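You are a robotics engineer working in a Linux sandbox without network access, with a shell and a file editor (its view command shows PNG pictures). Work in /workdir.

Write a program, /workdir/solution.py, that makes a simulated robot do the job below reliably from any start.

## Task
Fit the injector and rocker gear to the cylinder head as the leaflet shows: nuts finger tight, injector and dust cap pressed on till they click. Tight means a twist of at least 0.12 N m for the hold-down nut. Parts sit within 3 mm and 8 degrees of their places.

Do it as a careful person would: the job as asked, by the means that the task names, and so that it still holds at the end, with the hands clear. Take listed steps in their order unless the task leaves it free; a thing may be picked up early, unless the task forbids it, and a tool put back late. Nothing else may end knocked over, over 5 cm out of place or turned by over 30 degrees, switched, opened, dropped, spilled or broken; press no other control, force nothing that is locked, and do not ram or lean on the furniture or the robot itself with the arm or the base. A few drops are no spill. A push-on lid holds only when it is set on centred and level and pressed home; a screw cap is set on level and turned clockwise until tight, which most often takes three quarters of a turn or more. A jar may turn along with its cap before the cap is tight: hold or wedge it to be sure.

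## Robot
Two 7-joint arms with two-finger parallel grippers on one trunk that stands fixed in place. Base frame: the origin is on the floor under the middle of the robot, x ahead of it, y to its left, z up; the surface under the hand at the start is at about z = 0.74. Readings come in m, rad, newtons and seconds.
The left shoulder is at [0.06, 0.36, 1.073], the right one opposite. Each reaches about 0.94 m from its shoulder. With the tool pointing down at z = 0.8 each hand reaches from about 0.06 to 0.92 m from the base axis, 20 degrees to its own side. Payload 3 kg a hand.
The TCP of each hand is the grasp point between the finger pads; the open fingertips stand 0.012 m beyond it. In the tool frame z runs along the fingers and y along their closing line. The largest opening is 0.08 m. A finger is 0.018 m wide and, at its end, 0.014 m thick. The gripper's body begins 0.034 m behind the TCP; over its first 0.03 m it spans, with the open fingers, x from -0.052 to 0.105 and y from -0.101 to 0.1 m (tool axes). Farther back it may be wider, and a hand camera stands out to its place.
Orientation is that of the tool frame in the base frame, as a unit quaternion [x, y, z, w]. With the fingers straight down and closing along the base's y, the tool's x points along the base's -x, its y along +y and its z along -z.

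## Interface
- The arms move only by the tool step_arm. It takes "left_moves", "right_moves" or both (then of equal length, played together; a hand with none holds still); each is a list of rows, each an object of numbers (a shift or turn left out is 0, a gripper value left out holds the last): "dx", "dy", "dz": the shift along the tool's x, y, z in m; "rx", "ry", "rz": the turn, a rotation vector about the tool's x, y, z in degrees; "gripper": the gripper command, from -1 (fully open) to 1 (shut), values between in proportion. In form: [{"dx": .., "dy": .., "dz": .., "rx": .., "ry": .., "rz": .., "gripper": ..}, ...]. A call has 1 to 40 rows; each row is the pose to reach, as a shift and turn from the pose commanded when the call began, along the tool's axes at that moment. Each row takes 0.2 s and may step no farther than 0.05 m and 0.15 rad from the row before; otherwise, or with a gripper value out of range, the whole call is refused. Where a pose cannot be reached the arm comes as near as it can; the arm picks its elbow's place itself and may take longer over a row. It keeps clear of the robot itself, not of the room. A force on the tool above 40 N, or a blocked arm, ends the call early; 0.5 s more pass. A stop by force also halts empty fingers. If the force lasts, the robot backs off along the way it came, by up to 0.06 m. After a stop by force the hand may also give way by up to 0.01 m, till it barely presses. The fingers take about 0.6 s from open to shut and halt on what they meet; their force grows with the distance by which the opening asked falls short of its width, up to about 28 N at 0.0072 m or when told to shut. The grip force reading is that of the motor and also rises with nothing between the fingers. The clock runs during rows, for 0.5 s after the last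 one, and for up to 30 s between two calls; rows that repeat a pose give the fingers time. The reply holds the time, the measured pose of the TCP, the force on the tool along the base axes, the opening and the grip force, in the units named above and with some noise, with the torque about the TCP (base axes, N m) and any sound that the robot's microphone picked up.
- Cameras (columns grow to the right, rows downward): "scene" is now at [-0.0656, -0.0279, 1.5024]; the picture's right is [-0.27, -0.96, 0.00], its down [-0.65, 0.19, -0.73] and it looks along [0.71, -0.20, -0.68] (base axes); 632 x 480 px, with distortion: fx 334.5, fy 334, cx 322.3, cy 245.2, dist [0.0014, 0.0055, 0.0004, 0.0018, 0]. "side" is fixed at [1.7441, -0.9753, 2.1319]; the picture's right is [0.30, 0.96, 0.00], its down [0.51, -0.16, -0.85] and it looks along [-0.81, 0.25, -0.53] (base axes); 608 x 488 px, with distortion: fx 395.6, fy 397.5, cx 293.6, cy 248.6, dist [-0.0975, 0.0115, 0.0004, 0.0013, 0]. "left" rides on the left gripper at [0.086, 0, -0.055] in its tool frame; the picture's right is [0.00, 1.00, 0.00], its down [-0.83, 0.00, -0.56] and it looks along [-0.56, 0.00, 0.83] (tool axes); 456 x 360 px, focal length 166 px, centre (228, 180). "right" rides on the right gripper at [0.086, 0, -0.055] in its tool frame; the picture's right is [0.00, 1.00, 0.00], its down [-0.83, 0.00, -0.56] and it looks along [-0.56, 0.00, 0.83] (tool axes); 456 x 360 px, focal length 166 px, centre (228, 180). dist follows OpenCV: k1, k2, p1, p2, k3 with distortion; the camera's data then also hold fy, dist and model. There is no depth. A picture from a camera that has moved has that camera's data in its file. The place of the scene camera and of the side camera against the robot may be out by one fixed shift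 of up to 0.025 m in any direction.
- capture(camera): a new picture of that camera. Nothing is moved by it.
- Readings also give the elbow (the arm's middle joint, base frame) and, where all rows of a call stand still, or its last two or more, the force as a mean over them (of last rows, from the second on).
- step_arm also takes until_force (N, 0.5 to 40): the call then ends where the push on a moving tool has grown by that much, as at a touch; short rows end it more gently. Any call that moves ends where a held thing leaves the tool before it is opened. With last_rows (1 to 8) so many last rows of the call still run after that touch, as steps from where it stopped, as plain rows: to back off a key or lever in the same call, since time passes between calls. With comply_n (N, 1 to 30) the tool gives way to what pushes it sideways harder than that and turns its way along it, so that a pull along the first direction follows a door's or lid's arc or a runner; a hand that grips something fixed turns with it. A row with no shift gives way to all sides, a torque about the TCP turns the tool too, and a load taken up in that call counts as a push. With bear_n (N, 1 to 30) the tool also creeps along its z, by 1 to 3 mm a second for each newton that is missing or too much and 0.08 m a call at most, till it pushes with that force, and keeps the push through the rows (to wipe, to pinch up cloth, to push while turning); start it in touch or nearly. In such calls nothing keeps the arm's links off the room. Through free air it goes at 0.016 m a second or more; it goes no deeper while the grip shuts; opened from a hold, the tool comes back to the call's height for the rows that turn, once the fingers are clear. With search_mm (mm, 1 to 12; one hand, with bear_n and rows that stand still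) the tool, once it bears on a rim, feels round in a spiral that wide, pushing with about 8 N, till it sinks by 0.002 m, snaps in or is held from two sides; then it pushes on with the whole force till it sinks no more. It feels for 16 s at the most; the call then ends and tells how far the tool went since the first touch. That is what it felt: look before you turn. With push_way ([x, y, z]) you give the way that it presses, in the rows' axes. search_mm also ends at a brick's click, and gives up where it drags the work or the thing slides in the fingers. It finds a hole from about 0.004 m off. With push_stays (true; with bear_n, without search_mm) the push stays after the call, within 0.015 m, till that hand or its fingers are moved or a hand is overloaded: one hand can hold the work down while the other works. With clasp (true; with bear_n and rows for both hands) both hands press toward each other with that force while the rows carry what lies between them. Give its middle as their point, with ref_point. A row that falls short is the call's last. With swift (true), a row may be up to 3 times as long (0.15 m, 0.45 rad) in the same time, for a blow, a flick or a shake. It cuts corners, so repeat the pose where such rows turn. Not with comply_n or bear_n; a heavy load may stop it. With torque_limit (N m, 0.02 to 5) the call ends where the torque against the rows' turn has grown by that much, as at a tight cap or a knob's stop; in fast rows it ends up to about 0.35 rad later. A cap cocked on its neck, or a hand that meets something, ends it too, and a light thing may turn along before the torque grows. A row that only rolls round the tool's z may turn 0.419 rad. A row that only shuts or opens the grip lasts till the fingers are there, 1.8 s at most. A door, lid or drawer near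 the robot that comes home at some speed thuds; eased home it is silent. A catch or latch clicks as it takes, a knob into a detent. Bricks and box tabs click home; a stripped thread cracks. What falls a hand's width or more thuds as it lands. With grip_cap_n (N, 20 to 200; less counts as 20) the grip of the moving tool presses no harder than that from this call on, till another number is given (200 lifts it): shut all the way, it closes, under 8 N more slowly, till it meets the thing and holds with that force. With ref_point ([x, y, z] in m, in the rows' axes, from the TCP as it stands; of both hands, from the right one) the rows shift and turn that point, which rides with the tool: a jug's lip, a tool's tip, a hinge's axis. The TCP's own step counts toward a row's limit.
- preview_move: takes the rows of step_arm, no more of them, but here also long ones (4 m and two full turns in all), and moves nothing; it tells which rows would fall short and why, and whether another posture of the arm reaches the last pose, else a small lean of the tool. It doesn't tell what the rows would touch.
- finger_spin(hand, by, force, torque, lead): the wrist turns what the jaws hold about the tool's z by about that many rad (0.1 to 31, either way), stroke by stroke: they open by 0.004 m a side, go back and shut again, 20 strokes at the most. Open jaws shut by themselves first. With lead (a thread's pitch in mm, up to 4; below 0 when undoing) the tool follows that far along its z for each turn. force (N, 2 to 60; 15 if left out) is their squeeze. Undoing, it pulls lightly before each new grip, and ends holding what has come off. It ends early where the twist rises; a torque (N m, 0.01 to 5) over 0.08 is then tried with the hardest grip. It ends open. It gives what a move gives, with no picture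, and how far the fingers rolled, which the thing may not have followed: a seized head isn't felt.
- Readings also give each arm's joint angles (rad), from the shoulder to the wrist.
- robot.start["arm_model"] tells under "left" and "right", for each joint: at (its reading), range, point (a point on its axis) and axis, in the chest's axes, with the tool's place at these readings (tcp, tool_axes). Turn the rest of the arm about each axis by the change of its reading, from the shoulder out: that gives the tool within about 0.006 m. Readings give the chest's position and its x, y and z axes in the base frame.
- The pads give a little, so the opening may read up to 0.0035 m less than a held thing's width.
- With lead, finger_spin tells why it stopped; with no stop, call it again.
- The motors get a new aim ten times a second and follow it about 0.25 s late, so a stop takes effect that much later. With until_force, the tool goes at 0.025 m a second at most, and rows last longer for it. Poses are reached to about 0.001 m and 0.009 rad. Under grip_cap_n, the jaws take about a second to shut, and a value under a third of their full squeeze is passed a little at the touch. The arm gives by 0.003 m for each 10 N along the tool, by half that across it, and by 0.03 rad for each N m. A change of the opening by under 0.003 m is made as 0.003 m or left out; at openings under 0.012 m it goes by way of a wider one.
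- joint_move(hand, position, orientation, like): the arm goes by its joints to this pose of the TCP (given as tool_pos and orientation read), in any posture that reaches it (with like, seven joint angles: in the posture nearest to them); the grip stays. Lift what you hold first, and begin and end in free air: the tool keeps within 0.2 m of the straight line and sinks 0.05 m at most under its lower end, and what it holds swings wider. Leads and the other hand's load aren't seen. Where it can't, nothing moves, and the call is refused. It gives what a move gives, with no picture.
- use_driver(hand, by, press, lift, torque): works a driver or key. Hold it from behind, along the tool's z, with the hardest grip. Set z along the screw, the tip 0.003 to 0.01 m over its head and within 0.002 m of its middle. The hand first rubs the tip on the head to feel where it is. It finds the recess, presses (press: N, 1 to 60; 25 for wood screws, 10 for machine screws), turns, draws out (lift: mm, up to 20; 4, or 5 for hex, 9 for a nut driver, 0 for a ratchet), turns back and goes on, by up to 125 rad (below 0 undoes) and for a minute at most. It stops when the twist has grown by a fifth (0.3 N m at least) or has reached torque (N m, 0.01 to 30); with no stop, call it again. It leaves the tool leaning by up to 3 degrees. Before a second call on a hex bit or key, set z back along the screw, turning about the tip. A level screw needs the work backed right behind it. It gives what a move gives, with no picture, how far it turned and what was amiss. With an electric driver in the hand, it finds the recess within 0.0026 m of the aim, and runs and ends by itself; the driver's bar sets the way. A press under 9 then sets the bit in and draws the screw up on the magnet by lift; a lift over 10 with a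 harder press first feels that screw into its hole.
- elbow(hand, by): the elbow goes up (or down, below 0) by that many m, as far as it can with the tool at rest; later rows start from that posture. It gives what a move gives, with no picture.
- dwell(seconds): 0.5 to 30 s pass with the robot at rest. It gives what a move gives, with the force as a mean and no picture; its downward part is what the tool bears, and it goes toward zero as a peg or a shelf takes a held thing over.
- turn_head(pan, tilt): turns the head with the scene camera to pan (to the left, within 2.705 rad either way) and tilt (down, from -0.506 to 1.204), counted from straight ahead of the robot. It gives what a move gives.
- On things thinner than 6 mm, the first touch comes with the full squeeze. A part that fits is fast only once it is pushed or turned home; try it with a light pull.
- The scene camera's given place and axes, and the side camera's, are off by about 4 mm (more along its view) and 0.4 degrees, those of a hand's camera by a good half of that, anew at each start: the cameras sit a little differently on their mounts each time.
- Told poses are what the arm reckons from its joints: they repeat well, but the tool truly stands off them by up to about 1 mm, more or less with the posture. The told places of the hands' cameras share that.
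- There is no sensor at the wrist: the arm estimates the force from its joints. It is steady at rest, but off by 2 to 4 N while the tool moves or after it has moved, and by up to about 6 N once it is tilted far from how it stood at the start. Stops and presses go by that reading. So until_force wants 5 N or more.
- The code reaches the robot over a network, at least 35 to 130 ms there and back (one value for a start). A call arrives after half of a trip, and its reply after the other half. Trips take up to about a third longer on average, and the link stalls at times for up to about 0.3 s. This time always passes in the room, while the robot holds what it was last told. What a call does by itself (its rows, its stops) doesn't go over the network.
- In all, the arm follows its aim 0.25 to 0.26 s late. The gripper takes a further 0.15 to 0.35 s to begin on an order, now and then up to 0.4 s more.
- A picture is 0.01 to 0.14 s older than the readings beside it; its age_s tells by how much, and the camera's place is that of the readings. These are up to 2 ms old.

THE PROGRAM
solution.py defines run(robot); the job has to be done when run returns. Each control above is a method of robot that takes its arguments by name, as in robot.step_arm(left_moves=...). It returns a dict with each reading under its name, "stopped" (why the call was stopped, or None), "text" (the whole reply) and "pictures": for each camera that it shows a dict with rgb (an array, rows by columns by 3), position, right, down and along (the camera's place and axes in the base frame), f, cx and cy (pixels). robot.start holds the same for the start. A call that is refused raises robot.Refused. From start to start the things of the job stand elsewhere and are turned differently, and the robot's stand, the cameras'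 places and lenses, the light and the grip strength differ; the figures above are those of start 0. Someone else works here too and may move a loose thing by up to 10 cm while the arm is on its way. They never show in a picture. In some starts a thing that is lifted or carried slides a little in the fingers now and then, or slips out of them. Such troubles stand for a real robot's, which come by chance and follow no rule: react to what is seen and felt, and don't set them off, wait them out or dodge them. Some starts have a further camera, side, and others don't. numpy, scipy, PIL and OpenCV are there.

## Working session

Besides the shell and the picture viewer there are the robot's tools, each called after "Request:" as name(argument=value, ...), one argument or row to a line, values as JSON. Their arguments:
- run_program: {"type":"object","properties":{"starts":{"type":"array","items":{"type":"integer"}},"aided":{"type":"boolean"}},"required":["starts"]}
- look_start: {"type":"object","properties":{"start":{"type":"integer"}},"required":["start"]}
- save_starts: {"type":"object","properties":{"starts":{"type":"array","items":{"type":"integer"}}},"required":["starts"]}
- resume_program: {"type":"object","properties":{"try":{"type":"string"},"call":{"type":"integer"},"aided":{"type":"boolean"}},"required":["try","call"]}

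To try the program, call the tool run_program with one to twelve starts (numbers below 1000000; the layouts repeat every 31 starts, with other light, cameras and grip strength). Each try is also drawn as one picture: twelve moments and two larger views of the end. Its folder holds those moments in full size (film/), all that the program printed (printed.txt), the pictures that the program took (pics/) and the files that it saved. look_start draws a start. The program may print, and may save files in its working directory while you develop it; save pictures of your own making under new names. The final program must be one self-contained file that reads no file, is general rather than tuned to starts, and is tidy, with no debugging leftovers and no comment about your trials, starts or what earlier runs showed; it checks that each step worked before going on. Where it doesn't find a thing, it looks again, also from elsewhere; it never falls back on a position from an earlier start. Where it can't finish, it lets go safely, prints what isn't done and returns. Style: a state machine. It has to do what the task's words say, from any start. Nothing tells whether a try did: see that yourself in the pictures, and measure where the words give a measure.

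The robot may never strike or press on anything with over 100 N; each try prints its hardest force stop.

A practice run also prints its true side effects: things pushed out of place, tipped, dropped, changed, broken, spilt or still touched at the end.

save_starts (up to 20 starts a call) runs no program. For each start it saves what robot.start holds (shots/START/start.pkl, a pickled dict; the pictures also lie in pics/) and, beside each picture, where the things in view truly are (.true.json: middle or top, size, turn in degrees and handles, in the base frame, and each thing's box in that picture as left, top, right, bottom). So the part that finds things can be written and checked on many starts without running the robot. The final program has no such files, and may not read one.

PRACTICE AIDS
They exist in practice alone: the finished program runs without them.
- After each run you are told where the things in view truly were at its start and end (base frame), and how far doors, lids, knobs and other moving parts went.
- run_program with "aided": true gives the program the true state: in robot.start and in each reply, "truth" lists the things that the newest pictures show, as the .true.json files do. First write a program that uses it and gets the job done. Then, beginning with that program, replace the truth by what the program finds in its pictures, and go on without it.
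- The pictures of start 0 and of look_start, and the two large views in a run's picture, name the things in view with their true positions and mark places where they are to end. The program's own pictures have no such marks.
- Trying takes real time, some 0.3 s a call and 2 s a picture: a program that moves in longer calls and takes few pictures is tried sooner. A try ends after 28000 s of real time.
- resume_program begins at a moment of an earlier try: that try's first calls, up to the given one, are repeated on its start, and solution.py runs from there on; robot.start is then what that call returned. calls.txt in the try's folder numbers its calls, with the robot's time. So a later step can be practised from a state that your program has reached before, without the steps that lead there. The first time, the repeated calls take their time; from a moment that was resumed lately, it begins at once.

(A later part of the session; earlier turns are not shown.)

```bash
cd /workdir; cat src/30_vision.py src/35_atlas.py
```

```text
# ---------------------------------------------------------------- pictures and edge fitting

CAMERA_PITCH = 34.18 * DEG
CAMERA_MOUNT = pose((0.0857, 0, -0.0547), np.array([
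    [0, -np.cos(CAMERA_PITCH), -np.sin(CAMERA_PITCH)],
    [1, 0, 0],
    [0, -np.sin(CAMERA_PITCH), np.cos(CAMERA_PITCH)]]))
LAST_FREE_ROW = 306


def finger_solids(opening):
    """The two fingers in the tool frame."""
    solids = []
    for side in (1, -1):
        inner = opening / MM / 2
        for outline in ([(0, -6.5), (15, -6.5), (13, 12), (0, 12)],
                        [(6, -6), (15, -42), (28, -42), (28, -26), (15, 0)]):
            outline = np.array(outline, float) + (inner, 0)
            solids.append(Solid((outline * (side, 1))[::side], -9.5, 9.5, ALONG_X))
    return solids


def hidden(tool, points, skin, bodies):
    """Which of the points lie behind one of the bodies, for the camera on a tool in that pose."""
    eye = (tool @ CAMERA_MOUNT)[:3, 3]
    return sum((shape.hides(carry(inverse(frame), eye), carry(inverse(frame), points), skin)
                for shape, frame in bodies), np.zeros(len(points))) > 0


class View:
    """One picture of a hand camera, with the tool's pose. Clarity is the support that it gives to a true fit."""

    def __init__(self, picture, opening, mount, clarity):
        axes = Rotation.from_matrix(np.array([picture[k] for k in ("right", "down", "along")]).T)
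        self.tool = pose(picture["position"], axes.as_matrix()) @ inverse(CAMERA_MOUNT)
        self.mount, self.clarity = mount, clarity
        self.rgb = np.asarray(picture["rgb"], np.uint8)
        self.smooth = cv2.GaussianBlur(self.rgb.astype(np.float32), (0, 0), 0.6)
        self.focal = picture["f"]
        self.centre = np.array([picture["cx"], picture["cy"]]) - 0.5
        self.fingers = finger_solids(opening)

    @property
    def camera(self):
        return self.tool @ self.mount

    def pixels(self, points):
        """Where points, given in the camera's frame, fall in the picture."""
        return points[..., :2] / np.maximum(points[..., 2:], 1e-3) * self.focal + self.centre

    def project(self, points):
        return self.pixels(carry(inverse(self.camera), points))

    def rays(self, pixels):
        flat = (np.atleast_2d(pixels) - self.centre) / self.focal
        return unit(np.c_[flat, np.ones(len(flat))] @ self.camera[:3, :3].T)

    def sample(self, pixels):
        return cv2.remap(self.smooth, pixels.astype(np.float32), None, cv2.INTER_LINEAR, None, cv2.BORDER_REPLICATE)

    def free_pixels(self, bodies=()):
        """Marks the pixels that show neither the hand nor one of the bodies."""
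        free = np.zeros(self.rgb.shape[:2], np.uint8)
        free[1:LAST_FREE_ROW, 1:-1] = 1
        corners = [carry(self.tool, finger.corners) for finger in self.fingers]
        corners += [carry(frame, solid.corners) for shape, frame in bodies for solid in shape.solids]
        for points in corners:
            local = carry(inverse(self.camera), points)
            if local[:, 2].max() > 0.02:
                outline = np.clip(self.pixels(local), -20000, 20000).round().astype(np.int32)
                cv2.fillConvexPoly(free, cv2.convexHull(outline), 0)
        return cv2.erode(free, np.ones((5, 5)))

    def shows(self, points, others=(), skin=1.0 * MM):
        """Which points are in the picture, behind neither the fingers nor the other bodies."""
        local = carry(inverse(self.camera), points)
        pixels = self.pixels(local)
        free = ((local[:, 2] > 0.02) & (pixels > 4).all(1)
                & (pixels < (self.rgb.shape[1] - 5, LAST_FREE_ROW)).all(1))
        in_tool = carry(inverse(self.tool), points)
        for finger in self.fingers:
            free[free] = ~finger.hides(self.mount[:3, 3], in_tool[free], skin)
        for shape, frame in others:
            back = inverse(frame)
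            free[free] = ~shape.hides(carry(back, self.camera[:3, 3]), carry(back, points[free]), skin / 2)
        return free


class Edges:
    """The model's visible edge points in one view, each matched to a step in the picture."""

    def __init__(self, view, shape, frame, reach, others=()):
        shown, outline = shape.seen_from(carry(inverse(frame), view.camera[:3, 3]))
        free = view.shows(carry(frame, shape.points[shown]), others)
        self.view, self.index, self.outline = view, shown[free], outline[free]
        self.points = shape.points[self.index]
        self.count = len(self.index)
        if not self.count:
            return
        to_camera = inverse(view.camera) @ frame
        self.at = view.pixels(carry(to_camera, self.points))
        run = view.pixels(carry(to_camera, self.points + 1e-4 * shape.tangents[self.index])) - self.at
        self.size = np.minimum(np.linalg.norm(run, axis=1) * shape.lengths[self.index] / 1e-4, 3.0)
        self.normal = unit(run)[:, ::-1] * (1, -1)
        self.search(unit(run), reach)

    def search(self, tangent, reach):
        offsets = np.arange(-reach - 1.5, reach + 1.6, 0.5)
        line = self.at[:, None] + offsets[:, None] * self.normal[:, None]
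        profile = sum(self.view.sample(line + k * tangent[:, None]) for k in (-0.8, 0, 0.8)) / 3
        level = (profile[:, 2:] + profile[:, :-2]).mean(2) / 2
        steps = np.linalg.norm(profile[:, 2:] - profile[:, :-2], axis=2) / np.sqrt((level + 30) / 130)
        middle, offsets = steps[:, 1:-1], offsets[2:-2]
        peaks = (middle >= steps[:, :-2]) & (middle > steps[:, 2:])
        merit = np.where(peaks, middle / (middle + 25), 0) * np.exp(-0.5 * (offsets / (0.7 * reach)) ** 2)
        best, rows = merit.argmax(1), np.arange(self.count)
        before, peak, after = (steps[rows, best + k] for k in range(3))
        self.offset = offsets[best] + 0.25 * (after - before) / np.maximum(2 * peak - before - after, 1e-6)
        self.strength = np.where(peaks[rows, best], peak ** 2 / (peak ** 2 + 12.0 ** 2), 0)
        self.offset = np.where(self.strength > 0, self.offset, 0)
        self.found = self.at + self.offset[:, None] * self.normal

    def misses(self, to_camera):
        return ((self.view.pixels(carry(to_camera, self.points)) - self.found) * self.normal).sum(1)

    def slopes(self, to_camera, pivot):
        """How the misses grow as the body moves in a frame that is given in the camera's."""
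        points = carry(to_camera, self.points)
        depthwise = -(self.normal * points[:, :2]).sum(1) / points[:, 2]
        push = np.c_[self.normal, depthwise] * (self.view.focal / points[:, 2:]) @ pivot[:3, :3]
        return np.c_[push, np.cross(carry(inverse(pivot), points), push)]

    def weights(self, misses, scale):
        return self.size * self.strength / (1 + (misses / scale) ** 2) ** 2


class Fit:
    """Moves a shape until its edges lie on those in the pictures.

    The spread tells how far it may shift and turn in the pivot's axes. With mount_spread, the
    mount of the camera that took the views is fitted as well."""

    def __init__(self, shape, frame, views, spread, reaches, others=(), pivot=None, mount_spread=None):
        self.shape, self.views, self.others = shape, views, tuple(others)
        self.pivot = pose(carry(frame, shape.middle)) if pivot is None else pivot
        self.start, self.motion = inverse(self.pivot) @ frame, np.eye(4)
        self.spread = np.r_[spread, () if mount_spread is None else mount_spread]
        for reach in reaches:
            self.matches = self.match(reach)
            for _ in range(3):
                self.improve(max(0.7, reach / 2.5))

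    @property
    def frame(self):
        return self.pivot @ self.motion @ self.start

    def match(self, reach):
        matches = [Edges(view, self.shape, self.frame, reach, self.others) for view in self.views]
        return [edges for edges in matches if edges.count]

    def improve(self, scale):
        with_mount = len(self.spread) > 6
        state = np.r_[self.motion[:3, 3], turn_of(self.motion)]
        if with_mount:
            mount = self.views[0].mount
            state = np.r_[state, mount[:3, 3] - CAMERA_MOUNT[:3, 3], turn_of(mount @ inverse(CAMERA_MOUNT))]
        firmness, pull = np.diag(self.spread ** -2.0), state / self.spread ** 2
        for edges in self.matches:
            back = inverse(edges.view.camera)
            to_camera = back @ self.frame
            misses = edges.misses(to_camera)
            slopes = edges.slopes(to_camera, back @ self.pivot @ pose(self.motion[:3, 3]))
            if with_mount:
                slopes = np.c_[slopes, -edges.slopes(to_camera, pose(turn=mount[:3, :3].T))]
            weights = 0.5 * edges.weights(misses, scale)
            firmness += slopes.T @ (slopes * weights[:, None])
            pull += slopes.T @ (weights * misses)
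        step = -np.linalg.solve(firmness, pull)
        self.motion = nudged(self.motion, step[:6])
        if with_mount:
            mount[:] = nudged(mount, step[6:])

    def tallies(self):
        """The edges that should show and those that do, view by view, as the moments of their normals."""
        tallies = []
        for edges in self.match(1.5):
            size = edges.size * np.where(edges.outline, 1.0, 0.7)
            shown = size * edges.strength * np.exp(-(edges.offset / 0.9) ** 2)
            tallies.append([edges.normal.T * weights @ edges.normal for weights in (size, shown)])
        return np.array(tallies).reshape(-1, 2, 2, 2).swapaxes(0, 1)

    @property
    def lengths(self):
        return np.trace(self.tallies, axis1=2, axis2=3)

    @property
    def support(self):
        expected, found = self.lengths.sum(1)
        return found / (expected + 10)

    @property
    def certainty(self):
        """About 1 for a true fit. It asks for edges in all directions, so that a few long lines will not do."""
        expected, found = self.tallies
        shares = np.sqrt(np.abs(np.linalg.det(found)) / np.linalg.det(expected + 2.5 * np.eye(2)))
        return shares @ self.lengths[0] / max(self.lengths[0].sum(), 1) / self.views[0].clarity

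    @property
    def merit(self):
        """The length of the edges that show, less a share of all those that should."""
        return self.lengths.sum(1) @ (-0.4 * self.views[0].clarity, 1)


# ---------------------------------------------------------------- finding things on the table

class Atlas:
    """Pictures laid onto level planes over the table, in which the outlines of things are sought.

    The things' middles lie within half of the centre, and they reach no farther than radius."""

    def __init__(self, views, bodies, centre, half, radius, cell=2.5 * MM):
        self.views, self.cell, self.layer, self.margin = views, cell, 1.6 * cell, int(radius / cell) + 1
        axes = [np.arange(c - h - radius, c + h + radius, cell, dtype=np.float32) for c, h in zip(centre, half)]
        self.places = np.stack(np.meshgrid(*axes, indexing="ij"), -1)
        self.middles = self.places[self.margin:-self.margin, self.margin:-self.margin]
        self.free = [view.free_pixels(bodies) for view in views]
        self.layers = {}

    def laid(self, height):
        """Each picture's colours on a level plane, and how much each cell of it is worth."""
        points = np.dstack([self.places, np.full(self.places.shape[:2], height, np.float32)])
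        for view, free in zip(self.views, self.free):
            local = cv2.transform(points, inverse(view.camera)[:3])
            pixels = view.pixels(local).astype(np.float32)
            drop = view.camera[2, 3] - height
            sharpness = (drop / np.maximum(local[..., 2], 0.02) / np.linalg.norm(local, axis=2)) ** 2
            worth = cv2.remap(free, pixels, None, cv2.INTER_NEAREST) * (local[..., 2] > 0.03) * sharpness
            if worth.any():
                yield cv2.remap(view.rgb, pixels, None, cv2.INTER_LINEAR).astype(np.float32), worth.astype(np.float32)

    def edges(self, layer):
        """The direction of the edges on a layer, as cosine and sine of twice their angle."""
        if layer not in self.layers:
            total, weight = np.zeros((2, *self.places.shape[:2]), np.float32), 0.5
            for colours, worth in self.laid(TABLE + layer * self.layer):
                tones = np.sqrt(colours + 10)
                along_x, along_y = (cv2.Sobel(tones, -1, *order) for order in ((0, 1), (1, 0)))
                xx, yy, xy = (cv2.transform(product, np.ones((1, 3)))
                              for product in (along_x ** 2, along_y ** 2, along_x * along_y))
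                total += np.array([xx - yy, 2 * xy]) * (worth / (xx + yy + 25))
                weight = weight + worth
            self.layers[layer] = total / weight
        return self.layers[layer]

    def yellowness(self, height):
        """How much less blue than green a level plane shows, compared with most of it."""
        total, weight = np.zeros(self.places.shape[:2], np.float32), 0.3
        for colours, worth in self.laid(height):
            tint = np.log((colours[..., 1] + 12) / (colours[..., 2] + 12))
            total += (tint - np.percentile(tint[worth > 0.1 * worth.max()], 60)) * worth
            weight = weight + worth
        return total / weight

    def summed(self, field, points, weights):
        """The weighted sum of the field over the points, as they are moved to each cell."""
        rows, columns = self.middles.shape[:2]
        total = np.zeros((rows, columns), np.float32)
        for (row, column), weight in zip(np.round(points[:, :2] / self.cell).astype(int) + self.margin, weights):
            cv2.scaleAdd(field[row:row + rows, column:column + columns], weight, total, total)
        return total

    def votes(self, shape, frame):
        """How well the shape's upper edges match the pictures if it is moved to each cell."""
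        up = frame[2, :3]
        upper = shape.sharp & (np.maximum(shape.first @ up, shape.second @ up) > 0.45)
        points = carry(frame, shape.points[upper])
        across = shape.tangents[upper] @ frame[:2, :3].T
        angles, lengths = np.arctan2(across[:, 0], -across[:, 1]), shape.lengths[upper]
        layers = np.round((points[:, 2] - TABLE) / self.layer).astype(int)
        return sum(self.summed(field, points[layers == layer], (lengths * wave(2 * angles))[layers == layer])
                   for layer in np.unique(layers)
                   for field, wave in zip(self.edges(layer), (np.cos, np.sin))) / lengths.sum()

    def best(self, frames, merit_of, count):
        """The merits and poses of the best places to which one of the frames can be moved."""
        merit = np.full(self.middles.shape[:2], -1, np.float32)
        which = np.zeros(merit.shape, int)
        for index, frame in enumerate(frames):
            votes = merit_of(frame)
            which[votes > merit] = index
            merit = np.maximum(merit, votes)
        size = 2 * int(12 * MM / self.cell) + 1
        tops = np.argwhere((merit >= cv2.dilate(merit, np.ones((size, size)))) & (merit > 0))
        tops = sorted(map(tuple, tops), key=lambda cell: -merit[cell])[:count]
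        return [(merit[cell], shift(*self.middles[cell]) @ frames[which[cell]]) for cell in tops]

    def outlines(self, shape, headings, count=1, attitude=UPRIGHT, floors=(TABLE,)):
        """The likeliest poses of a shape that lies in that attitude on one of the floors."""
        lying = grounded(shape, attitude @ shift(*-shape.middle))
        frames = [shift(z=floor) @ spin(z=heading) @ lying for floor in floors for heading in headings]
        return [frame for _, frame in self.best(frames, functools.partial(self.votes, shape), count)]

    def yellow_spots(self, count):
        """The middles of small yellow things."""
        def merit_of(frame):
            blurred = cv2.GaussianBlur(np.maximum(self.yellowness(frame[2, 3]), 0), (0, 0), 5 * MM / self.cell)
            return blurred[self.margin:-self.margin, self.margin:-self.margin]
        frames = [shift(z=TABLE + height * MM) for height in (7, 11, 15)]
        return [frame[:3, 3] for merit, frame in self.best(frames, merit_of, count) if merit > 0.08]

    def paper_edges(self, width, headings, count):
        """The poses of straight edges behind which the wood gives way to paper of that width."""
        paleness = -self.yellowness(TABLE)
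        along = np.arange(-width / 2 - 0.04, width / 2 + 0.04, self.cell)
        strips = np.array([(x, y, 0) for x in np.array([-9, -5, 5, 9]) * MM for y in along])
        weights = np.sign(strips[:, 0]) * np.where(np.abs(strips[:, 1]) < width / 2, 1, -1) / len(along)
        frames = [shift(z=TABLE) @ spin(z=heading) for heading in headings]
        edges = self.best(frames, lambda frame: self.summed(paleness, carry(frame, strips), weights), count)
        return [frame for _, frame in edges]
```

```bash
cd /workdir; cat src/37_locate.py src/40_arm.py
```

```text
LOOSE = (4 * MM, 4 * MM, 3 * MM, 0.15, 0.15, 0.2)
LEANING = (4 * MM, 4 * MM, 1 * MM, 0.02, 0.02, 0.2)
LEVEL = (4 * MM, 4 * MM, 0.4 * MM, 0.002, 0.002, 0.2)
JOGS = [np.r_[x, y, 0, 0, 0, 0.04 * (-1) ** k] for k, (x, y) in enumerate(circle(3.5 * MM, corners=6))]
FLOORS = (TABLE, TABLE + BOARD)
LOOKALIKES = ((INJECTOR,), (PEDESTAL,), (CLAMP,), (LONG_ROCKER, SHORT_ROCKER), (BRIDGE,), (NUT, CAP))


def lookalikes(kind):
    return next(kinds for kinds in LOOKALIKES if kind in kinds)


def nearby(bodies, point, radius):
    return [(shape, frame) for shape, frame in bodies if shape.distance(carry(inverse(frame), [point]))[0] < radius]


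def screens(bodies):
    """The bodies as they hide or mimic loose parts, which may lie on the boards."""
    return [(MARKS.get(shape, shape), frame) for shape, frame in bodies]


def yellow_outline(view, point):
    """The convex outline of the yellow patch that lies nearest to the point in a picture."""
    pixel = view.project(point)
    radius = int(28 * MM * view.focal / np.linalg.norm(view.camera[:3, 3] - point))
    corner = np.round(pixel).astype(int) - radius
    if not view.shows(point[None])[0]:
        return None
    patch = cv2.getRectSubPix(view.smooth, (2 * radius + 1,) * 2, (corner + radius).astype(float))
    tint = np.log((patch[..., 1] + 12) / (patch[..., 2] + 12))
    ground = np.percentile(np.r_[tint[0], tint[-1], tint[:, 0], tint[:, -1]], 75)
    contrast = np.percentile(tint, 97) - ground
    yellow = (tint > ground + max(0.35 * contrast, 0.12)).astype(np.uint8)
    outlines = [cv2.convexHull(contour)[:, 0] + corner
                for contour in cv2.findContours(yellow, cv2.RETR_EXTERNAL, cv2.CHAIN_APPROX_NONE)[0]]
    outlines = [outline.astype(np.float32) for outline in outlines]
    return min((outline for outline in outlines if cv2.contourArea(outline) > (0.35 * radius) ** 2),
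               key=lambda outline: np.linalg.norm(centroid(outline) - pixel), default=None)


def centroid(outline):
    moments = cv2.moments(outline)
    return np.array([moments["m10"], moments["m01"]]) / moments["m00"]


def crossing(lines, height, firmly):
    """The point nearest to the lines of sight, held to about that height."""
    firmness = np.diag([1e-6, 1e-6, firmly]) + sum(np.eye(3) - np.outer(ray, ray) for _, ray in lines)
    return np.linalg.solve(firmness, firmly * height * UP + sum(eye - ray * (ray @ eye) for eye, ray in lines))


def settled(kind, frame, relief, margin=0):
    """The pose in which a part comes to rest if it is let down from the given one."""
    centre = carry(frame, kind.centre)
    points = carry(frame, kind.skin) - centre
    clearances = points[:, 2] - relief.heights(points + centre, margin)
    rest = linprog((1, 0, 0), -np.c_[np.ones(len(points)), points[:, :2]], clearances,
                   bounds=((None, None), (-0.25, 0.25), (-0.25, 0.25))).x
    return pose((*centre[:2], rest[0]), (rest[2], -rest[1], 0)) @ shift(*-centre) @ frame


class Scene:
    """Close views of a place, with what is known to stand about it."""

    def __init__(self, views, point, bodies):
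        self.views, self.point, self.bodies, self.screens = views, point, nearby(bodies, point, 0.15), screens(bodies)
        self.ground = Relief([body for body in self.bodies if body[0] in (HEAD, LEAFLET, *BOARDS)], guarded=False)

    def fit(self, kind, frame, spread, reaches):
        return Fit(kind.shape, frame, self.views, spread, reaches, self.bodies)

    def credit(self, kind, fit):
        """The merit of a fit; less if it floats over the ground or sinks into it, none if it is buried."""
        skin = carry(fit.frame, kind.skin)
        floating, sinking = self.ground.headroom(skin, 3), -self.ground.headroom(skin, -3)
        fault = max(floating, sinking, 1 * MM) - 1 * MM
        return min(fit.merit, fit.merit * (sinking < 15 * MM) / (1 + (fault / (3 * MM)) ** 2))

    def at_rest(self, kind, free):
        """The credit and the fit of the part as it would settle, unless the free fit is clearly better."""
        options = [(0.8 * self.credit(kind, free), free)]
        for aside, margin in ((0, 0), (0, -3), (-2 * MM, 0), (2 * MM, 0))[:2 if kind.is_small else 4]:
            frame = settled(kind, free.frame @ shift(y=aside), self.ground, margin)
            rest = self.fit(kind, frame, LEVEL if lean_of(frame) < 0.01 else LEANING, (2.5, 2, 1.5))
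            options.append((self.credit(kind, rest), rest))
        return max(options, key=lambda option: option[0])

    def follow(self, part):
        """The fit of a part that is thought to lie as it did."""
        kind, reaches = part.kind, (part.kind.reaches[0] + 2, *part.kind.reaches, 1.5)
        if kind is INJECTOR and lean_of(part.frame) < 0.5:
            return self.fit(kind, part.frame, (3 * MM, 3 * MM, 1.5 * MM, 0.02, 0.02, 1e-4), reaches)
        spread = LEVEL if lean_of(part.frame) < 0.01 else LEANING
        return self.at_rest(kind, self.fit(kind, part.frame, spread, reaches))[1]

    def recognise(self, kinds, fallen, hunches=()):
        """Which of the kinds lies here, and the fit that tells how. Fallen gives the odds of a fall."""
        guesses = (self.small_guesses if kinds[0].is_small else self.large_guesses)(kinds, fallen)
        rough = [(odds, kind, self.fit(kind, frame, spread, kind.reaches))
                 for kind, frame, spread, odds in (*guesses, *hunches) if odds]
        rough.sort(key=lambda option: -option[0] * self.credit(*option[1:]))
        standing = [option for option in rough[5:] if lean_of(option[2].frame) < 0.3]
        best = (0, None, None)
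        for odds, kind, fit in rough[:5] + standing[:2]:
            credit, fit = self.at_rest(kind, self.jogged(kind, fit))
            if credit * odds > best[0]:
                best = (credit * odds, kind, fit)
        return best[1:]

    def jogged(self, kind, fit):
        """The best of a fit and of others that start a little off it, since it may hang on the wrong edges."""
        fits = [self.fit(kind, nudged(fit.frame, jog), fit.spread, (3, 2)) for jog in JOGS]
        return max(fit, *fits, key=functools.partial(self.credit, kind))

    def small_guesses(self, kinds, fallen):
        """The ways in which a nut or a cap may stand, lie or lean on an edge."""
        outlines = [(view, yellow_outline(view, self.point)) for view in self.views]
        lines = [(view.camera[:3, 3], view.rays(centroid(outline))[0])
                 for view, outline in outlines if outline is not None]
        if not lines:
            return
        middle, headings = crossing(lines, self.point[2], 0.02), range(0, 360, 30)
        at_edge = np.ptp(self.ground.heights(middle + np.c_[circle(10 * MM), np.zeros(32)])) > 3 * MM
        for kind in kinds:
            leans = [(0, 0, 1.0), (180, 0, fallen / 1.2)] + [(33, heading, float(at_edge)) for heading in headings]
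            leans += [(103 if kind is NUT else 90, heading, fallen) for heading in headings]
            for (lean, heading, odds), turn in itertools.product(leans, (0, 20, 40) if kind is NUT else (0,)):
                attitude = spin(z=heading * DEG) @ spin(x=lean * DEG) @ spin(z=turn * DEG) @ shift(*-kind.shape.middle)
                height = middle[2] - self.ground.headroom(middle + carry(attitude, kind.skin) * (0.7, 0.7, 1), 0)
                spread = (*LEANING[:3], *LOOSE[3:]) if lean % 180 else LEVEL
                yield kind, pose(crossing(lines, height, 100)) @ attitude, spread, odds

    def large_guesses(self, kinds, fallen):
        """The ways in which one of the larger parts may lie, by the outlines that show."""
        atlas = Atlas(self.views, self.screens, self.point[:2], (0.05, 0.05), 0.085, 1.5 * MM)
        for rank, attitude in enumerate(kinds[0].attitudes[:None if fallen else 1]):
            frames = [frame for kind in kinds for frame in atlas.outlines(
                kind.shape, kind.headings(attitude, 6 * DEG), 2 if rank else 3, attitude, FLOORS)]
            for kind, frame in itertools.product(kinds, frames):
                for start in (frame, settled(kind, frame, self.ground)):
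                    yield kind, start, LOOSE, fallen if rank else 1.0


def calibrated_head(head, views):
    """Fits the mount of the camera that took the views, together with the head's pose."""
    mount, results = views[0].mount, []
    for offset in np.vstack([np.zeros(3), 4 * MM * np.eye(3), -4 * MM * np.eye(3)]):
        mount[:] = shift(*offset) @ CAMERA_MOUNT
        fit = Fit(HEAD, head, views, (5 * MM, 5 * MM, 0.5 * MM, 0.001, 0.001, 0.03),
                  (10, 8, 6, 4, 3, 2, 1.5, 1.5), mount_spread=(3 * MM,) * 3 + (0.005,) * 3)
        results.append((fit.support, fit.frame, mount.copy()))
    support, head, mount[:] = max(results, key=lambda result: result[0])
    return head, support


# ---------------------------------------------------------------- the arms

WIDEST = 0.08
FINGERTIP = 12 * MM
THREAD_PITCH = 1.5 * MM
BODY_SKIN = np.vstack([solid.skin(6 * MM) for solid in (
    box(-20, 20, -102, 102, -50, -34), box(-31, 31, -102, 102, -110, -50), box(-52, -28, -16, 16, -85, -43),
    box(72, 107, -13, 13, -85, -46), box(25, 80, -13, 13, -100, -62))])
WRIST_SKIN = rod(100, -270, -110, corners=16).skin(15 * MM)
FOREARM_SKIN = np.vstack([solid.skin(15 * MM) for solid in (
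    rod(106, -137, 55, place=ALONG_Y, corners=16), box(-45, 45, -55, 125, 0, 200))])
UPPER_ARM, FOREARM, HAND = 0.3266, 0.3928, 0.207
EASY_STRETCH, FULL_STRETCH = 0.707, 0.713


class Setback(Exception):
    """Something did not go as planned. It may name the state in which the job is to resume."""

    def __init__(self, reason, resume=None):
        super().__init__(reason)
        self.resume = resume


@functools.lru_cache(maxsize=None)
def finger_skin(millimetres):
    return np.vstack([solid.skin(2.5 * MM) for solid in finger_solids(millimetres * MM)])


class Link:
    """The robot, with its latest readings."""

    def __init__(self, robot):
        self.robot, self.readings, self.snaps = robot, dict(robot.start), 0

    def call(self, control, **arguments):
        try:
            reply = getattr(self.robot, control)(**arguments)
        except self.robot.Refused as refusal:
            raise Setback(f"{control} was refused: {refusal}") from refusal
        self.readings.update(reply)
        self.snaps += any(sound in str(reply.get("heard")) for sound in ("snap", "click"))
        return reply


class Arm:
    """One arm with its gripper and hand camera. Its aim is the pose last commanded."""

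    def __init__(self, link, name):
        self.link, self.name, self.side = link, name, 1 if name == "left" else -1
        self.shoulder = np.array(link.readings["chest position"]) + (0.06, 0.36 * self.side, 0)
        self.rest = pose((0.36, 0.52 * self.side, TABLE + 0.4)) @ DOWN
        self.mount = CAMERA_MOUNT.copy()
        self.camera_offsets = []
        self.head, self.clarity = None, 0.65
        self.aim = self.tool

    def reading(self, name):
        return self.link.readings[f"{self.name}_{name}"]

    @property
    def tool(self):
        return pose(self.reading("tool_pos"), Rotation.from_quat(self.reading("orientation")).as_matrix())

    @property
    def opening(self):
        return self.reading("width")

    def look(self):
        self.link.call("dwell", seconds=0.5)
        picture = self.link.call("capture", camera=self.name)["pictures"][self.name]
        view = View(picture, self.opening, self.mount, self.clarity)
        self.camera_offsets.append(view.tool[:3, 3] - self.tool[:3, 3])
        view.tool[:3, 3] -= np.median(self.camera_offsets, axis=0)
        return view

    # What the arm can reach

    def attitude(self, tool):
        """The tool's lean as a rotation vector, its heading, and that heading from the wrist's middle."""
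        lean = swing(-UP, tool[:3, 2])
        outward = tool[:3, 3] - 0.2 * tool[:3, 2] - self.shoulder
        middle = np.arctan2(outward[1], outward[0]) - self.side * np.pi / 4
        roll = wrap(yaw_of(spin(*-lean) @ tool @ DOWN) - middle)
        return lean, middle + roll, roll

    def wrist(self, tool):
        flange = tool[:3, 3] - HAND * tool[:3, 2]
        inward = self.shoulder - flange
        return flange + 0.088 * unit(inward - tool[:3, 2] * (inward @ tool[:3, 2]))

    def stretch(self, tool):
        return np.linalg.norm(self.wrist(tool) - self.shoulder)

    def eased(self, tool):
        """The tool, leant by as much as keeps the arm well short of its full stretch."""
        lean = max(self.stretch(tool) - EASY_STRETCH, 0) / HAND
        return nudged(tool, np.r_[0, 0, 0, lean * self.lifting_axis(tool)])

    def strain(self, tool):
        """Nought for an easy pose, growing toward the arm's limits and infinite beyond them."""
        lean, _, roll = self.attitude(tool)
        lean, stretch, across = np.linalg.norm(lean), self.stretch(tool), -self.side * tool[1, 3]
        if not 0.24 < stretch < FULL_STRETCH or abs(roll) > 2.6 or lean > 52 * DEG or across > 0.36:
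            return np.inf
        backward = self.backward_bend(tool) if stretch < 0.5 and lean > 10 * DEG else 0
        return ((max(stretch - 0.66, 0) / 0.05) ** 2 + (roll / 2.4) ** 4 + (lean / 0.6) ** 2 + (backward / 0.25) ** 2
                + 2 * max(across, 0))

    def forearm_axis(self, tool):
        """The direction in which the forearm rises from the wrist to the elbow."""
        line, stretch = unit(self.shoulder - self.wrist(tool)), self.stretch(tool)
        rise = 12 * DEG + np.arccos(min((stretch ** 2 + FOREARM ** 2 - UPPER_ARM ** 2) / (2 * stretch * FOREARM), 1))
        return np.cos(rise) * line + np.sin(rise) * unit(UP - line * line[2])

    def backward_bend(self, tool):
        """How far the tool points up beyond the line of the forearm, where the wrist has little range."""
        return max(np.cross(tool[:3, 2], self.forearm_axis(tool)) @ self.lifting_axis(tool), 0)

    def lifting_axis(self, tool):
        """The level axis about which the arm swings up."""
        return unit(np.cross(tool[:3, 3] - self.shoulder, UP))

    def forearm(self, tool):
        """Points on the wrist and on the forearm, which bulges to the inner side."""
        axis = self.forearm_axis(tool)
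        inner = self.side * unit(np.cross(axis, tool[:3, 2]))
        link = pose(self.wrist(tool), np.c_[np.cross(inner, axis), inner, axis])
        return np.vstack([carry(tool, WRIST_SKIN), carry(link, FOREARM_SKIN)])

    def swivel(self):
        """The angle by which the elbow stands off the upright plane through shoulder and wrist."""
        line = unit(self.wrist(self.tool) - self.shoulder)
        elbow, upward = (unit(way - line * (way @ line)) for way in (self.reading("elbow") - self.shoulder, UP))
        return np.arccos(np.clip(elbow @ upward, -1, 1))

    def is_wound_up(self):
        """Whether the upper arm has rolled over, which leaves the shoulder little range."""
        return abs(self.reading("joint angles")[2]) > np.pi / 2

    def is_wrist_over(self):
        """Whether the wrist has turned over, so that the tool can no longer point down."""
        roll, bend = self.reading("joint angles")[4:6]
        return abs(roll) > np.pi / 2 and bend < 0

    # Moving

    def unwind(self):
        """Swings up from the table and takes the usual posture again, at the arm's place of rest."""
        swing_up = max(self.rest[2, 3] - self.aim[2, 3], 0) * np.r_[UP, 1.5 * self.lifting_axis(self.aim)]
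        self.play(self.between(self.aim, nudged(self.aim, swing_up)))
        self.link.call("joint_move", hand=self.name, position=self.rest[:3, 3].tolist(), orientation=[0, 1, 0, 0],
                       like=[-0.5, -0.5, 0, 2.5, 0, 1, 0])
        self.aim = self.tool

    def raise_elbow(self):
        if self.swivel() > 20 * DEG:
            self.link.call("elbow", hand=self.name, by=0.4)

    def between(self, start, goal, step=0.045, turn=0.13):
        """Poses from start to goal that keep the wrist's roll within its range."""
        (lean0, heading0, _), (lean1, heading1, _) = self.attitude(start), self.attitude(goal)
        angle = np.linalg.norm(lean1 - lean0) + abs(heading1 - heading0)
        count = int(max(gap(start, goal) / step, angle / turn)) + 1
        return [pose(start[:3, 3] + t * (goal[:3, 3] - start[:3, 3]), lean0 + t * (lean1 - lean0))
                @ spin(z=heading0 + t * (heading1 - heading0)) @ DOWN
                for t in np.arange(1, count + 1) / count]

    def play(self, poses, opening=None, **options):
        """Plays one row for each pose, and tells why the arm stopped early, if it did."""
        back, rows = inverse(self.aim), []
        for target in poses:
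            change = back @ target
            values = np.r_[change[:3, 3], turn_of(change) / DEG].tolist()
            rows.append(dict(zip(("dx", "dy", "dz", "rx", "ry", "rz"), values)))
            if opening is not None:
                rows[-1]["gripper"] = float(1 - 2 * np.clip(opening / WIDEST, 0, 1))
        stopped = self.link.call("step_arm", **{f"{self.name}_moves": rows}, **options)["stopped"]
        self.aim = poses[-1] if self.is_at(poses[-1], 2.5 * MM) and not stopped else self.tool
        return stopped

    def move(self, *goals, opening=None, step=0.045):
        """Moves through free air."""
        legs = zip((self.aim,) + goals, goals)
        poses = [target for start, goal in legs for target in self.between(start, goal, step)]
        for first in range(0, len(poses), 20):
            chunk = poses[first:first + 20]
            stopped = self.play(chunk, opening)
            if not stopped and len(chunk) > 4:
                self.raise_elbow()
            if not stopped and not self.is_at(chunk[-1], 2.5 * MM):
                stopped = self.play(self.between(self.aim, chunk[-1], step)[:20])
            if stopped or not self.is_at(chunk[-1], 8 * MM if chunk[-1] is poses[-1] else 25 * MM):
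                raise Setback(f"the {self.name} arm did not get there ({stopped or 'it fell short'})")

    def is_at(self, goal, within):
        return is_near(self.tool, goal, within, 14 * within)

    def settle(self, goal):
        """Moves to a goal in free air, and works off most of what the arm lags."""
        self.move(goal, step=0.02)
        for _ in range(2):
            if not self.is_at(goal, 0.55 * MM):
                lag = np.r_[self.tool[:3, 3] - self.aim[:3, 3], turn_of(self.tool @ inverse(self.aim))]
                self.aim = nudged(self.aim, 0.6 * lag)
                self.move(goal)

    def feel(self, goal, force=9):
        """Moves slowly toward the goal, until it is there or is stopped twice; tells whether it is there."""
        for _ in range(2):
            if not self.play(self.between(self.aim, goal, 5 * MM)[:40], until_force=force) \
                    or self.is_at(goal, 1.5 * MM):
                break
        return self.is_at(goal, 2.5 * MM)

    def bear(self, force, rows, **options):
        """Presses straight down with that force."""
        self.play([self.aim] * rows, bear_n=force, push_way=(-self.tool[2, :3]).tolist(), **options)
        self.aim = self.tool

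    def twirl(self, angle, twist):
        """Turns a nut on by that angle. Tells how far the fingers rolled, and whether they met that twist."""
        reply = self.link.call("finger_spin", hand=self.name, by=angle, force=15, torque=twist, lead=THREAD_PITCH / MM)
        self.aim = self.tool
        if self.reading("joint angles")[6] > 1.9:  # the wrist is at the end of its roll
            self.play([self.aim @ spin(z=-turn) for turn in np.arange(0.15, 2.7, 0.14)])
            self.raise_elbow()
        return reply.get("fingers rolled", 0), "torque asked" in str(reply["stopped"])

    def grip(self, opening):
        """Drives the fingers to that opening, lifting them a little if they jam on the way."""
        for lift in (0, 1.5 * MM):
            if not self.play([raised(self.aim, lift)], opening):
                return
        raise Setback(f"the {self.name} fingers are jammed")
```

```bash
cd /workdir; cat src/50_plan.py src/55_bench.py
```

```text
# ---------------------------------------------------------------- free space and grips

NO_LOAD = np.zeros((0, 3))


class Relief:
    """The height of everything on the table, millimetre by millimetre."""

    CORNER, CELLS, STEP = np.array([0.1, -0.9]), (1150, 1650), 0.1 * MM

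    def __init__(self, bodies, floor=TABLE, guarded=True):
        heights = np.full(self.CELLS, round(floor / self.STEP), np.int16)
        for shape, frame in bodies:
            for solid in shape.solids + shape.guards * guarded:
                self.stamp(heights, solid.moved(frame))
        self.grown = {0: heights}

    def cells(self, points):
        return np.clip(np.round((points[:, :2] - self.CORNER) / MM).astype(int), 0, np.subtract(self.CELLS, 1))

    def stamp(self, heights, solid):
        cells = self.cells(solid.corners)
        low, high = cells.min(0), cells.max(0) + 1
        covered = np.zeros(high - low, np.uint8)
        cv2.fillConvexPoly(covered, cv2.convexHull((cells - low)[:, ::-1].astype(np.int32)), 1)
        inside = np.argwhere(covered) + low
        index = tuple(inside.T)
        heights[index] = np.maximum(heights[index], np.round(solid.top(inside * MM + self.CORNER) / self.STEP))

    def heights(self, points, margin=0):
        """The greatest height within margin millimetres of each point; the least, if the margin is below nought."""
        if margin not in self.grown:
            form = cv2.getStructuringElement(cv2.MORPH_ELLIPSE if margin < 7 else cv2.MORPH_RECT,
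                                             (2 * abs(margin) + 1,) * 2)
            self.grown[margin] = (cv2.dilate if margin > 0 else cv2.erode)(self.grown[0], form)
        return self.grown[margin][tuple(self.cells(points).T)] * self.STEP

    def headroom(self, points, margin):
        return (points[:, 2] - self.heights(points, margin)).min()

    def crowding(self, arm, tool, opening):
        """Nought where the hand has ample room, more where it is tight, infinite where it collides."""
        fingers, body = carry(tool, finger_skin(round(opening / MM))), carry(tool, BODY_SKIN)
        if (self.headroom(fingers, 1) < 1.7 * MM or self.headroom(body, 4) < 2.5 * MM
                or self.headroom(arm.forearm(tool), 15) < 10 * MM):
            return np.inf
        return (1.0 * (self.headroom(fingers, 3) < 1 * MM) + 0.3 * (self.headroom(fingers, 6) < 1 * MM)
                + 0.5 * (self.headroom(body, 10) < 6 * MM))

    def shortfall(self, arm, tool, opening, load):
        """How much higher the hand and its load must be to travel safely."""
        hand = carry(tool, np.vstack([finger_skin(round(opening / MM))[::3], BODY_SKIN, load]))
        return 12 * MM - self.headroom(np.vstack([hand, arm.forearm(tool)]), 15)


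class Grip:
    """How a part sits in a hand. The fingertips reach by depth past the pinch; tool is in the part's frame."""

    def __init__(self, pinch, flip, pitch, depth):
        self.pinch, self.width, self.pitch, self.depth = pinch, pinch.width, pitch, depth
        self.firm = pinch.firm and depth > 1 * MM
        self.contact = pinch.frame @ spin(z=flip) @ DOWN @ spin(y=pitch)
        self.tool = self.contact @ shift(z=depth - FINGERTIP)
        self.cost = pinch.cost + min(abs(pitch) / (25 * DEG), 1.5) + (3.2 * MM - depth) / (3 * MM)


SPINNING = Grip(NUT.pinches[0], 0, 0, 3.2 * MM)


@functools.lru_cache(maxsize=None)
def grips_for(kind):
    """The grips in which the fingers touch the part at the pinch alone."""
    pitches = np.array([0, 4, 12, 24, 35, 45, 56, 66, 78, 90, 103, 135, 155])
    grips = [Grip(pinch, flip, pitch * DEG, depth * MM)
             for pinch, depth in itertools.product(kind.pinches, (3.2, 1.2, -1))
             for flip in ((0, np.pi) if kind.period > np.pi or pinch.roll else (0,))
             for pitch in np.union1d(pitches, -pitches) if pinch.tips or abs(pitch) < 50]
    return [grip for grip in grips if clears(kind, grip.tool, grip.width + 2 * MM, 0)]


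def clears(kind, tool, opening, margin):
    hand = np.vstack([finger_skin(round(opening / MM)), BODY_SKIN[BODY_SKIN[:, 2] > -55 * MM]])
    return kind.shape.distance(carry(tool, hand)).min() > margin


class Approach:
    """How the open hand stands to a grip before it shuts; shutting then draws the part into that grip."""

    def __init__(self, spare, roll, twist, aside):
        self.spare, self.roll, self.twist, self.aside = spare * MM, roll * DEG, twist * DEG, aside
        self.cost = (12 - spare) / 10 + abs(roll) / 6 + abs(twist) / 12 + 2.5 * abs(aside)

    def stance(self, kind, grip):
        """The tool's pose in the part's frame, and the opening."""
        needed = grip.width + self.spare + 14 * MM * abs(np.sin(self.roll))
        if kind.is_small:
            needed += 7 * MM * abs(np.sin(self.twist))
        else:
            needed = needed / np.cos(self.twist) + 20 * MM * abs(np.tan(self.twist))
        aside = self.aside * max(WIDEST - needed, 0) / 2
        contact = grip.pinch.frame @ spin(z=self.twist) @ inverse(grip.pinch.frame) @ grip.contact @ spin(x=self.roll)
        return contact @ shift(0, aside, grip.depth - FINGERTIP), min(needed + 2 * abs(aside), WIDEST)


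APPROACHES = [Approach(*values) for values in itertools.product(
    (12, 6), (0, 10, -10, 20, -20), (0, 14, -14, 28, -28, 45, -45, 58, -58), (0, 1, -1))]


class Plan:
    """One way to move a part: the arm, the open tool's pose in the part's frame, the grip and where it goes.

    The target is a seat in the head's frame, or else a stopover on the table."""

    def __init__(self, part, arm, stance, opening, grip, cost, target, to_seat):
        self.part, self.arm, self.stance, self.opening, self.grip = part, arm, stance, opening, grip
        self.cost, self.origin, self.target, self.to_seat = cost, part.frame, target, to_seat

    @property
    def pick(self):
        return self.part.frame @ self.stance

    @property
    def hover(self):
        """Where the open hand waits, with its fingertips just over the part."""
        top = carry(self.part.frame, self.part.kind.shape.corners)[:, 2].max()
        tips = carry(self.pick, finger_skin(round(self.opening / MM)))[:, 2].min()
        return withdrawn(self.pick, top - tips + 14 * MM)


class Planner:
    """Finds the easiest way to bring a part to its seat, or to a better place on the table first."""

    DETOUR, DEAREST = 5.0, 66.0

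    def __init__(self, arms, part, step, relief, shunned=()):
        self.arms, self.part, self.kind, self.step, self.relief = arms, part, part.kind, step, relief
        self.shunned, self.seatings, self.set_downs = shunned, {}, {}

    def best(self, limit, approaches=APPROACHES):
        best, slides = None, self.kind.is_small or abs(self.part.frame[2, 2]) > 0.7
        options = [(grip.cost + approach.cost, grip, approach)
                   for grip, approach in itertools.product(grips_for(self.kind), approaches)
                   if abs(approach.twist) <= (grip.pinch.twist if slides or grip.pinch.roll else 0)]
        for cost, grip, approach in sorted(options, key=by_cost):
            if cost >= limit:
                break
            for plan in self.plans(grip, approach, lambda: limit):
                best, limit = plan, plan.cost
        return best

    def plans(self, grip, approach, limit):
        stance, opening = approach.stance(self.kind, grip)
        for turned in self.kind.turns @ stance:
            pick = self.part.frame @ turned
            if pick[2, 2] > -0.6 or abs(pick[2, 1]) > 0.45:
                continue
            for arm in self.arms:
                end_cost, target, to_seat = self.ending(arm, grip, approach.cost < 2.4)
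                cost = grip.cost + approach.cost + end_cost
                if cost < limit():
                    cost += arm.strain(pick) + arm.strain(withdrawn(pick, 0.05))
                if cost < limit():
                    cost += self.relief.crowding(arm, pick, opening)
                    cost += 4 * sum(is_near(pick, failed, 8 * MM, 15 * DEG) for failed in self.shunned)
                if cost < limit() and self.relief.crowding(arm, withdrawn(pick, 0.03), opening) < np.inf \
                        and clears(self.kind, stance, opening, 1.5 * MM):
                    yield Plan(self.part, arm, turned, opening, grip, cost, target, to_seat)

    def ending(self, arm, grip, may_seat):
        """The cost of all that follows the grip, the part's next pose, and whether that is its seat."""
        cost, seat = self.seating(arm, grip) if may_seat else (np.inf, None)
        if cost < self.DETOUR or (self.kind is INJECTOR and not grip.pinch.roll):
            return cost, seat, True
        if (arm, grip) not in self.set_downs:
            self.set_downs[arm, grip] = self.setting_down(arm, grip)
        return min((cost, seat, True), (*self.set_downs[arm, grip], False), key=by_cost)

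    def seating(self, arm, grip):
        """The cost of seating the part with this grip, and its turn on the seat in the head's frame."""
        step, best = self.step, self.seatings.get((arm, grip), (np.inf, None))
        if (arm, grip) in self.seatings or abs(grip.pitch) > step.pitch or not grip.firm:
            return best
        for seat in step.seat @ self.kind.turns:
            tool = raised(arm.head @ seat @ grip.tool, 0 if step.finish else step.rest)
            cost = arm.strain(tool) + arm.strain(raised(tool, step.entry + 8 * MM))
            cost += 3 + abs(grip.pitch) / (6 * DEG) if step.finish and grip.pitch else 0
            cost += 6 * (step.finish == "tighten" and arm.stretch(arm.head @ seat @ SPINNING.tool) > EASY_STRETCH)
            if cost < best[0]:
                over = raised(arm.head @ seat, step.entry + 4 * MM)
                cost += 4 * hidden(over @ grip.tool, carry(over, self.kind.skin), 1 * MM, [(HEAD, arm.head)]).mean()
                best = min(best, (cost + self.relief.crowding(arm, tool, grip.width + 5 * MM), seat), key=by_cost)
        self.seatings[arm, grip] = best
        return best

    def setting_down(self, arm, grip):
        """The cost and pose of a stopover. A part let go at a tilt falls upright, or onto its side."""
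        best, axis = (np.inf, None), -np.sign(grip.pitch) * grip.contact[:3, 1]
        for tilt in grip.pinch.tilts:
            if abs(abs(grip.pitch) - tilt * DEG) > 50 * DEG or (tilt and abs(grip.pitch) < 30 * DEG):
                continue
            tipped = grounded(self.kind.shape, spin(x=grip.pinch.roll) @ spin(*axis * tilt * DEG))
            hand = carry(tipped @ grip.tool, np.vstack([BODY_SKIN, finger_skin(round(grip.width / MM))]))
            if hand[:, 2].min() < 1 * MM:
                continue
            righting = grip.tool @ spin(y=np.sign(grip.pitch) * (tilt - 48) * DEG - grip.pitch)
            for onward, frame in self.stopovers:
                tool = frame @ tipped @ grip.tool
                if tilt >= 90:
                    onward = self.stopovers[0][0] + 2 * arm.strain(frame @ tipped @ righting)
                cost = self.DETOUR + np.interp(tilt, TILTS, (0, 1, 3, 12, 12)) + onward
                if cost < best[0]:
                    cost += 2 * arm.strain(tool)
                if cost < best[0]:
                    cost += self.relief.crowding(arm, raised(tool, 1 * MM), grip.width + 8 * MM)
                    best = min(best, (cost, frame @ tipped), key=by_cost)
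        return best

    def stopovers(self):
        """Poses on roomy spots of the table, each with the cost of going on to the seat from there."""
        head, radius = self.arms[0].head[:3, 3], round(self.kind.size.max() / MM / 2) + 22
        spots = head + list(itertools.product(np.arange(-0.24, 0.13, 0.03), np.arange(-0.48, 0.49, 0.04), [0]))
        spots = spots[(self.relief.heights(spots, radius) < TABLE + MM)
                      & (self.relief.heights(spots, 110) < TABLE + 0.06)]
        spots = sorted(spots, key=lambda spot: max(np.linalg.norm(spot - arm.shoulder) for arm in self.arms))
        lying = grounded(self.kind.shape, self.kind.attitudes[0])
        turns = self.kind.turns[::len(self.kind.turns) // 4 or 1]
        picks = [(grip.cost + self.seating(arm, grip)[0], arm, lying @ turn @ grip.tool)
                 for arm, grip, turn in itertools.product(self.arms, grips_for(self.kind), turns)]
        picks = [pick for pick in picks if carry(pick[2], BODY_SKIN)[:, 2].min() > 2.5 * MM]
        picks = sorted(picks, key=by_cost)[:4 * len(turns)]
        poses = []
        for (x, y, _), heading in itertools.product(spots[:12:3] + spots[12::8], np.arange(0, 360, 30) * DEG):
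            frame = shift(x, y, TABLE) @ spin(z=heading) @ shift(*-carry(lying, self.kind.shape.middle)[:2])
            cost, arm, tool = min(((cost + 2 * arm.strain(frame @ tool), arm, tool) for cost, arm, tool in picks),
                                  key=by_cost)
            poses.append((cost + min(self.relief.crowding(arm, frame @ tool, 0.03), 6), frame))
        return sorted(poses, key=by_cost)


def route(arm, goal, relief, opening, load):
    """Poses from the tool to the goal that pass over all that stands between them."""
    line = [arm.aim] + arm.between(arm.aim, goal, 14 * MM, 0.042)
    heights = np.array([tool[2, 3] for tool in line])
    needed = heights + np.maximum([relief.shortfall(arm, tool, opening, load) for tool in line], 0)
    arch = np.minimum(np.maximum.accumulate(needed), np.maximum.accumulate(needed[::-1])[::-1])
    stops = sorted({*range(0, len(line), 3), len(line) - 1})
    return [raised(line[k], arch[max(k - 2, 0):k + 3].max() - heights[k]) for k in stops] + [goal]


def vantages(arm, point, radius, relief, bodies):
    """The cost of two tool poses from which the camera sees all about the point, close up and from two sides."""
    options = []
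    headings, leans, slants = np.radians(range(0, 360, 30)), np.radians([0, -20, -35, 20]), np.radians([3, 18, 30, 42])
    for heading, lean, slant, spare in itertools.product(headings, leans, slants, (0, 0.035, 0.08, 0.14, 0.2)):
        distance, attitude = 0.11 + radius + spare, spin(z=heading) @ spin(y=lean) @ DOWN
        if slant - radius / distance > -8 * DEG:
            ray = attitude[:3, :3] @ (-np.sin(slant), 0, np.cos(slant))
            tool = shift(*point - distance * ray) @ attitude @ shift(*-CAMERA_MOUNT[:3, 3])
            options.append((arm.strain(tool) + 20 * spare + 4 * max(0.7 + ray[2], 0), tool, ray))
    around = point + np.c_[circle(0.6 * radius, corners=5), np.zeros(5)]

    def first_free(candidates):
        for cost, tool, ray in sorted(candidates, key=by_cost):
            if cost == np.inf:
                break
            if relief.shortfall(arm, tool, WIDEST, NO_LOAD) <= 0 and hidden(tool, around, 0, bodies).sum() < 2:
                return cost, tool, ray
        return np.inf, None, None

    cost, first, sight = first_free(options)
    if first is None:
        return np.inf, []
    more, second, _ = first_free([(cost + angle_between(first, tool) + 8 * (ray @ sight > 0.87), tool, ray)
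                                  for cost, tool, ray in options if ray @ sight < 0.96])
    return (cost + 20, [first]) if second is None else (cost + more, [first, second])


# ---------------------------------------------------------------- what is known of the table

FLAT = (5 * MM, 5 * MM, 0.1 * MM, 0.001, 0.001, 0.05)
HEADINGS = np.arange(-42, 43, 3) * DEG
TUBE_ON_BOARD = shift(50 * MM, 55 * MM)


class Bench:
    """The head, the fixtures, the loose parts, the parts that are fitted and the steps still to do."""

    def __init__(self):
        self.head, self.fixtures, self.parts, self.seated = None, {}, [], []
        self.steps = list(STEPS)

    def bodies(self, but=None, head=None):
        """All that stands on the table, as shapes with their poses."""
        if self.head is None:
            return []
        head = self.head if head is None else head
        return ([(HEAD, head), *self.fixtures.items()] + [(step.kind.shape, head @ seat) for step, seat in self.seated]
                + [(part.kind.shape, part.frame) for part in self.parts if part is not but])

    def outlook(self, part):
        """The last step that takes such a part, and all else that will stand on the table by then."""
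        index = max(index for index, step in enumerate(STEPS) if step.kind is part.kind)
        later = [step.kind for step in STEPS[index + 1:]]
        return STEPS[index], ([(HEAD, self.head), *self.fixtures.items()]
                              + [(step.kind.shape, self.head @ step.seat) for step in STEPS[:index]]
                              + [(other.kind.shape, other.frame) for other in self.parts if other.kind in later])

    def missing(self):
        """The kinds of part of which too few have been found."""
        known, needed = [part.kind for part in self.parts], [step.kind for step in self.steps]
        return {kind for kind in needed if needed.count(kind) > known.count(kind)}

    def airspace(self, but=None):
        """The relief for moving about, which allows for parts that have not been found yet."""
        unseen = [BOARD + min(kind.size[2], PEDESTAL.size[2]) for kind in self.missing()]
        return Relief(self.bodies(but), TABLE + max(unseen, default=0))

    def is_taken(self, point, but=None):
        """Whether a known part lies at the point."""
        return bool(nearby([(part.kind.shape, part.frame) for part in self.parts if part is not but], point, 3 * MM))

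    def add(self, part):
        if part.kind in self.missing() and not self.is_taken(part.middle):
            self.parts.append(part)

    def atlas(self, views, bodies, radius):
        """An atlas of the table about the head, without those bodies."""
        return Atlas(views, bodies, self.head[:2, 3], (0.38, 0.59), radius)

    def find_head(self, views):
        frames = Atlas(views, (), (0.68, -0.13), (0.2, 0.42), 0.16).outlines(HEAD, HEADINGS[::2], 3)
        fit = max((Fit(HEAD, frame, views, FLAT, (4, 3, 2, 1.5)) for frame in frames), key=lambda fit: fit.support)
        if fit.support < 0.15:
            raise Setback("the cylinder head was not found")
        self.head = fit.frame

    def find_fixtures(self, views):
        """Finds the kit boards, the tube that holds the injector and the leaflet."""
        self.fixtures.clear()
        for shape in (ROCKER_BOARD, INJECTOR_BOARD, LEAFLET):
            if shape is LEAFLET:
                atlas = Atlas(views, self.bodies(), (0.76, self.head[1, 3]), (0.26, 0.59), 0.26)
                frames = atlas.paper_edges(np.ptp(shape.corners[:, 1]), HEADINGS, 6)
            else:
                atlas = self.atlas(views, screens(self.bodies()), 0.16)
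                frames = [frame for frame in atlas.outlines(shape, HEADINGS, 3)
                          if all(gap(frame, other) > 0.15 for other in self.fixtures.values())]
            fits = [Fit(shape, frame, views, FLAT, (6, 4, 3, 2, 1.5), self.bodies()) for frame in frames]
            if not fits:
                raise Setback("the kit boards and the leaflet were not all found")
            self.fixtures[shape] = max(fits, key=lambda fit: fit.support).frame
        self.fixtures[TUBE] = self.fixtures[INJECTOR_BOARD] @ TUBE_ON_BOARD

    def leads(self, views, kinds, fallen):
        """The points where parts of these kinds may stand, the likeliest first; then where they may lie fallen."""
        if kinds[0].is_small:
            bodies = [body for body in self.bodies() if body[0] not in BOARDS]
            yield from self.atlas(views, bodies, 0.02).yellow_spots(8)
            return
        atlas, tried = self.atlas(views, screens(self.bodies()), 0.085), []
        for attitudes, count in ((kinds[0].attitudes[:1], 4), (kinds[0].attitudes[1:] if fallen else (), 2)):
            found = []
            for kind, attitude in itertools.product(self.missing() & set(kinds), attitudes):
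                frames = atlas.outlines(kind.shape, kind.headings(attitude, 7.5 * DEG), count, attitude, FLOORS)
                found += [(rank, carry(frame, kind.shape.middle)) for rank, frame in enumerate(frames)]
            for _, point in sorted(found, key=by_cost):
                if all(np.linalg.norm(other - point) > 15 * MM for other in tried):
                    tried.append(point)
                    yield point
```

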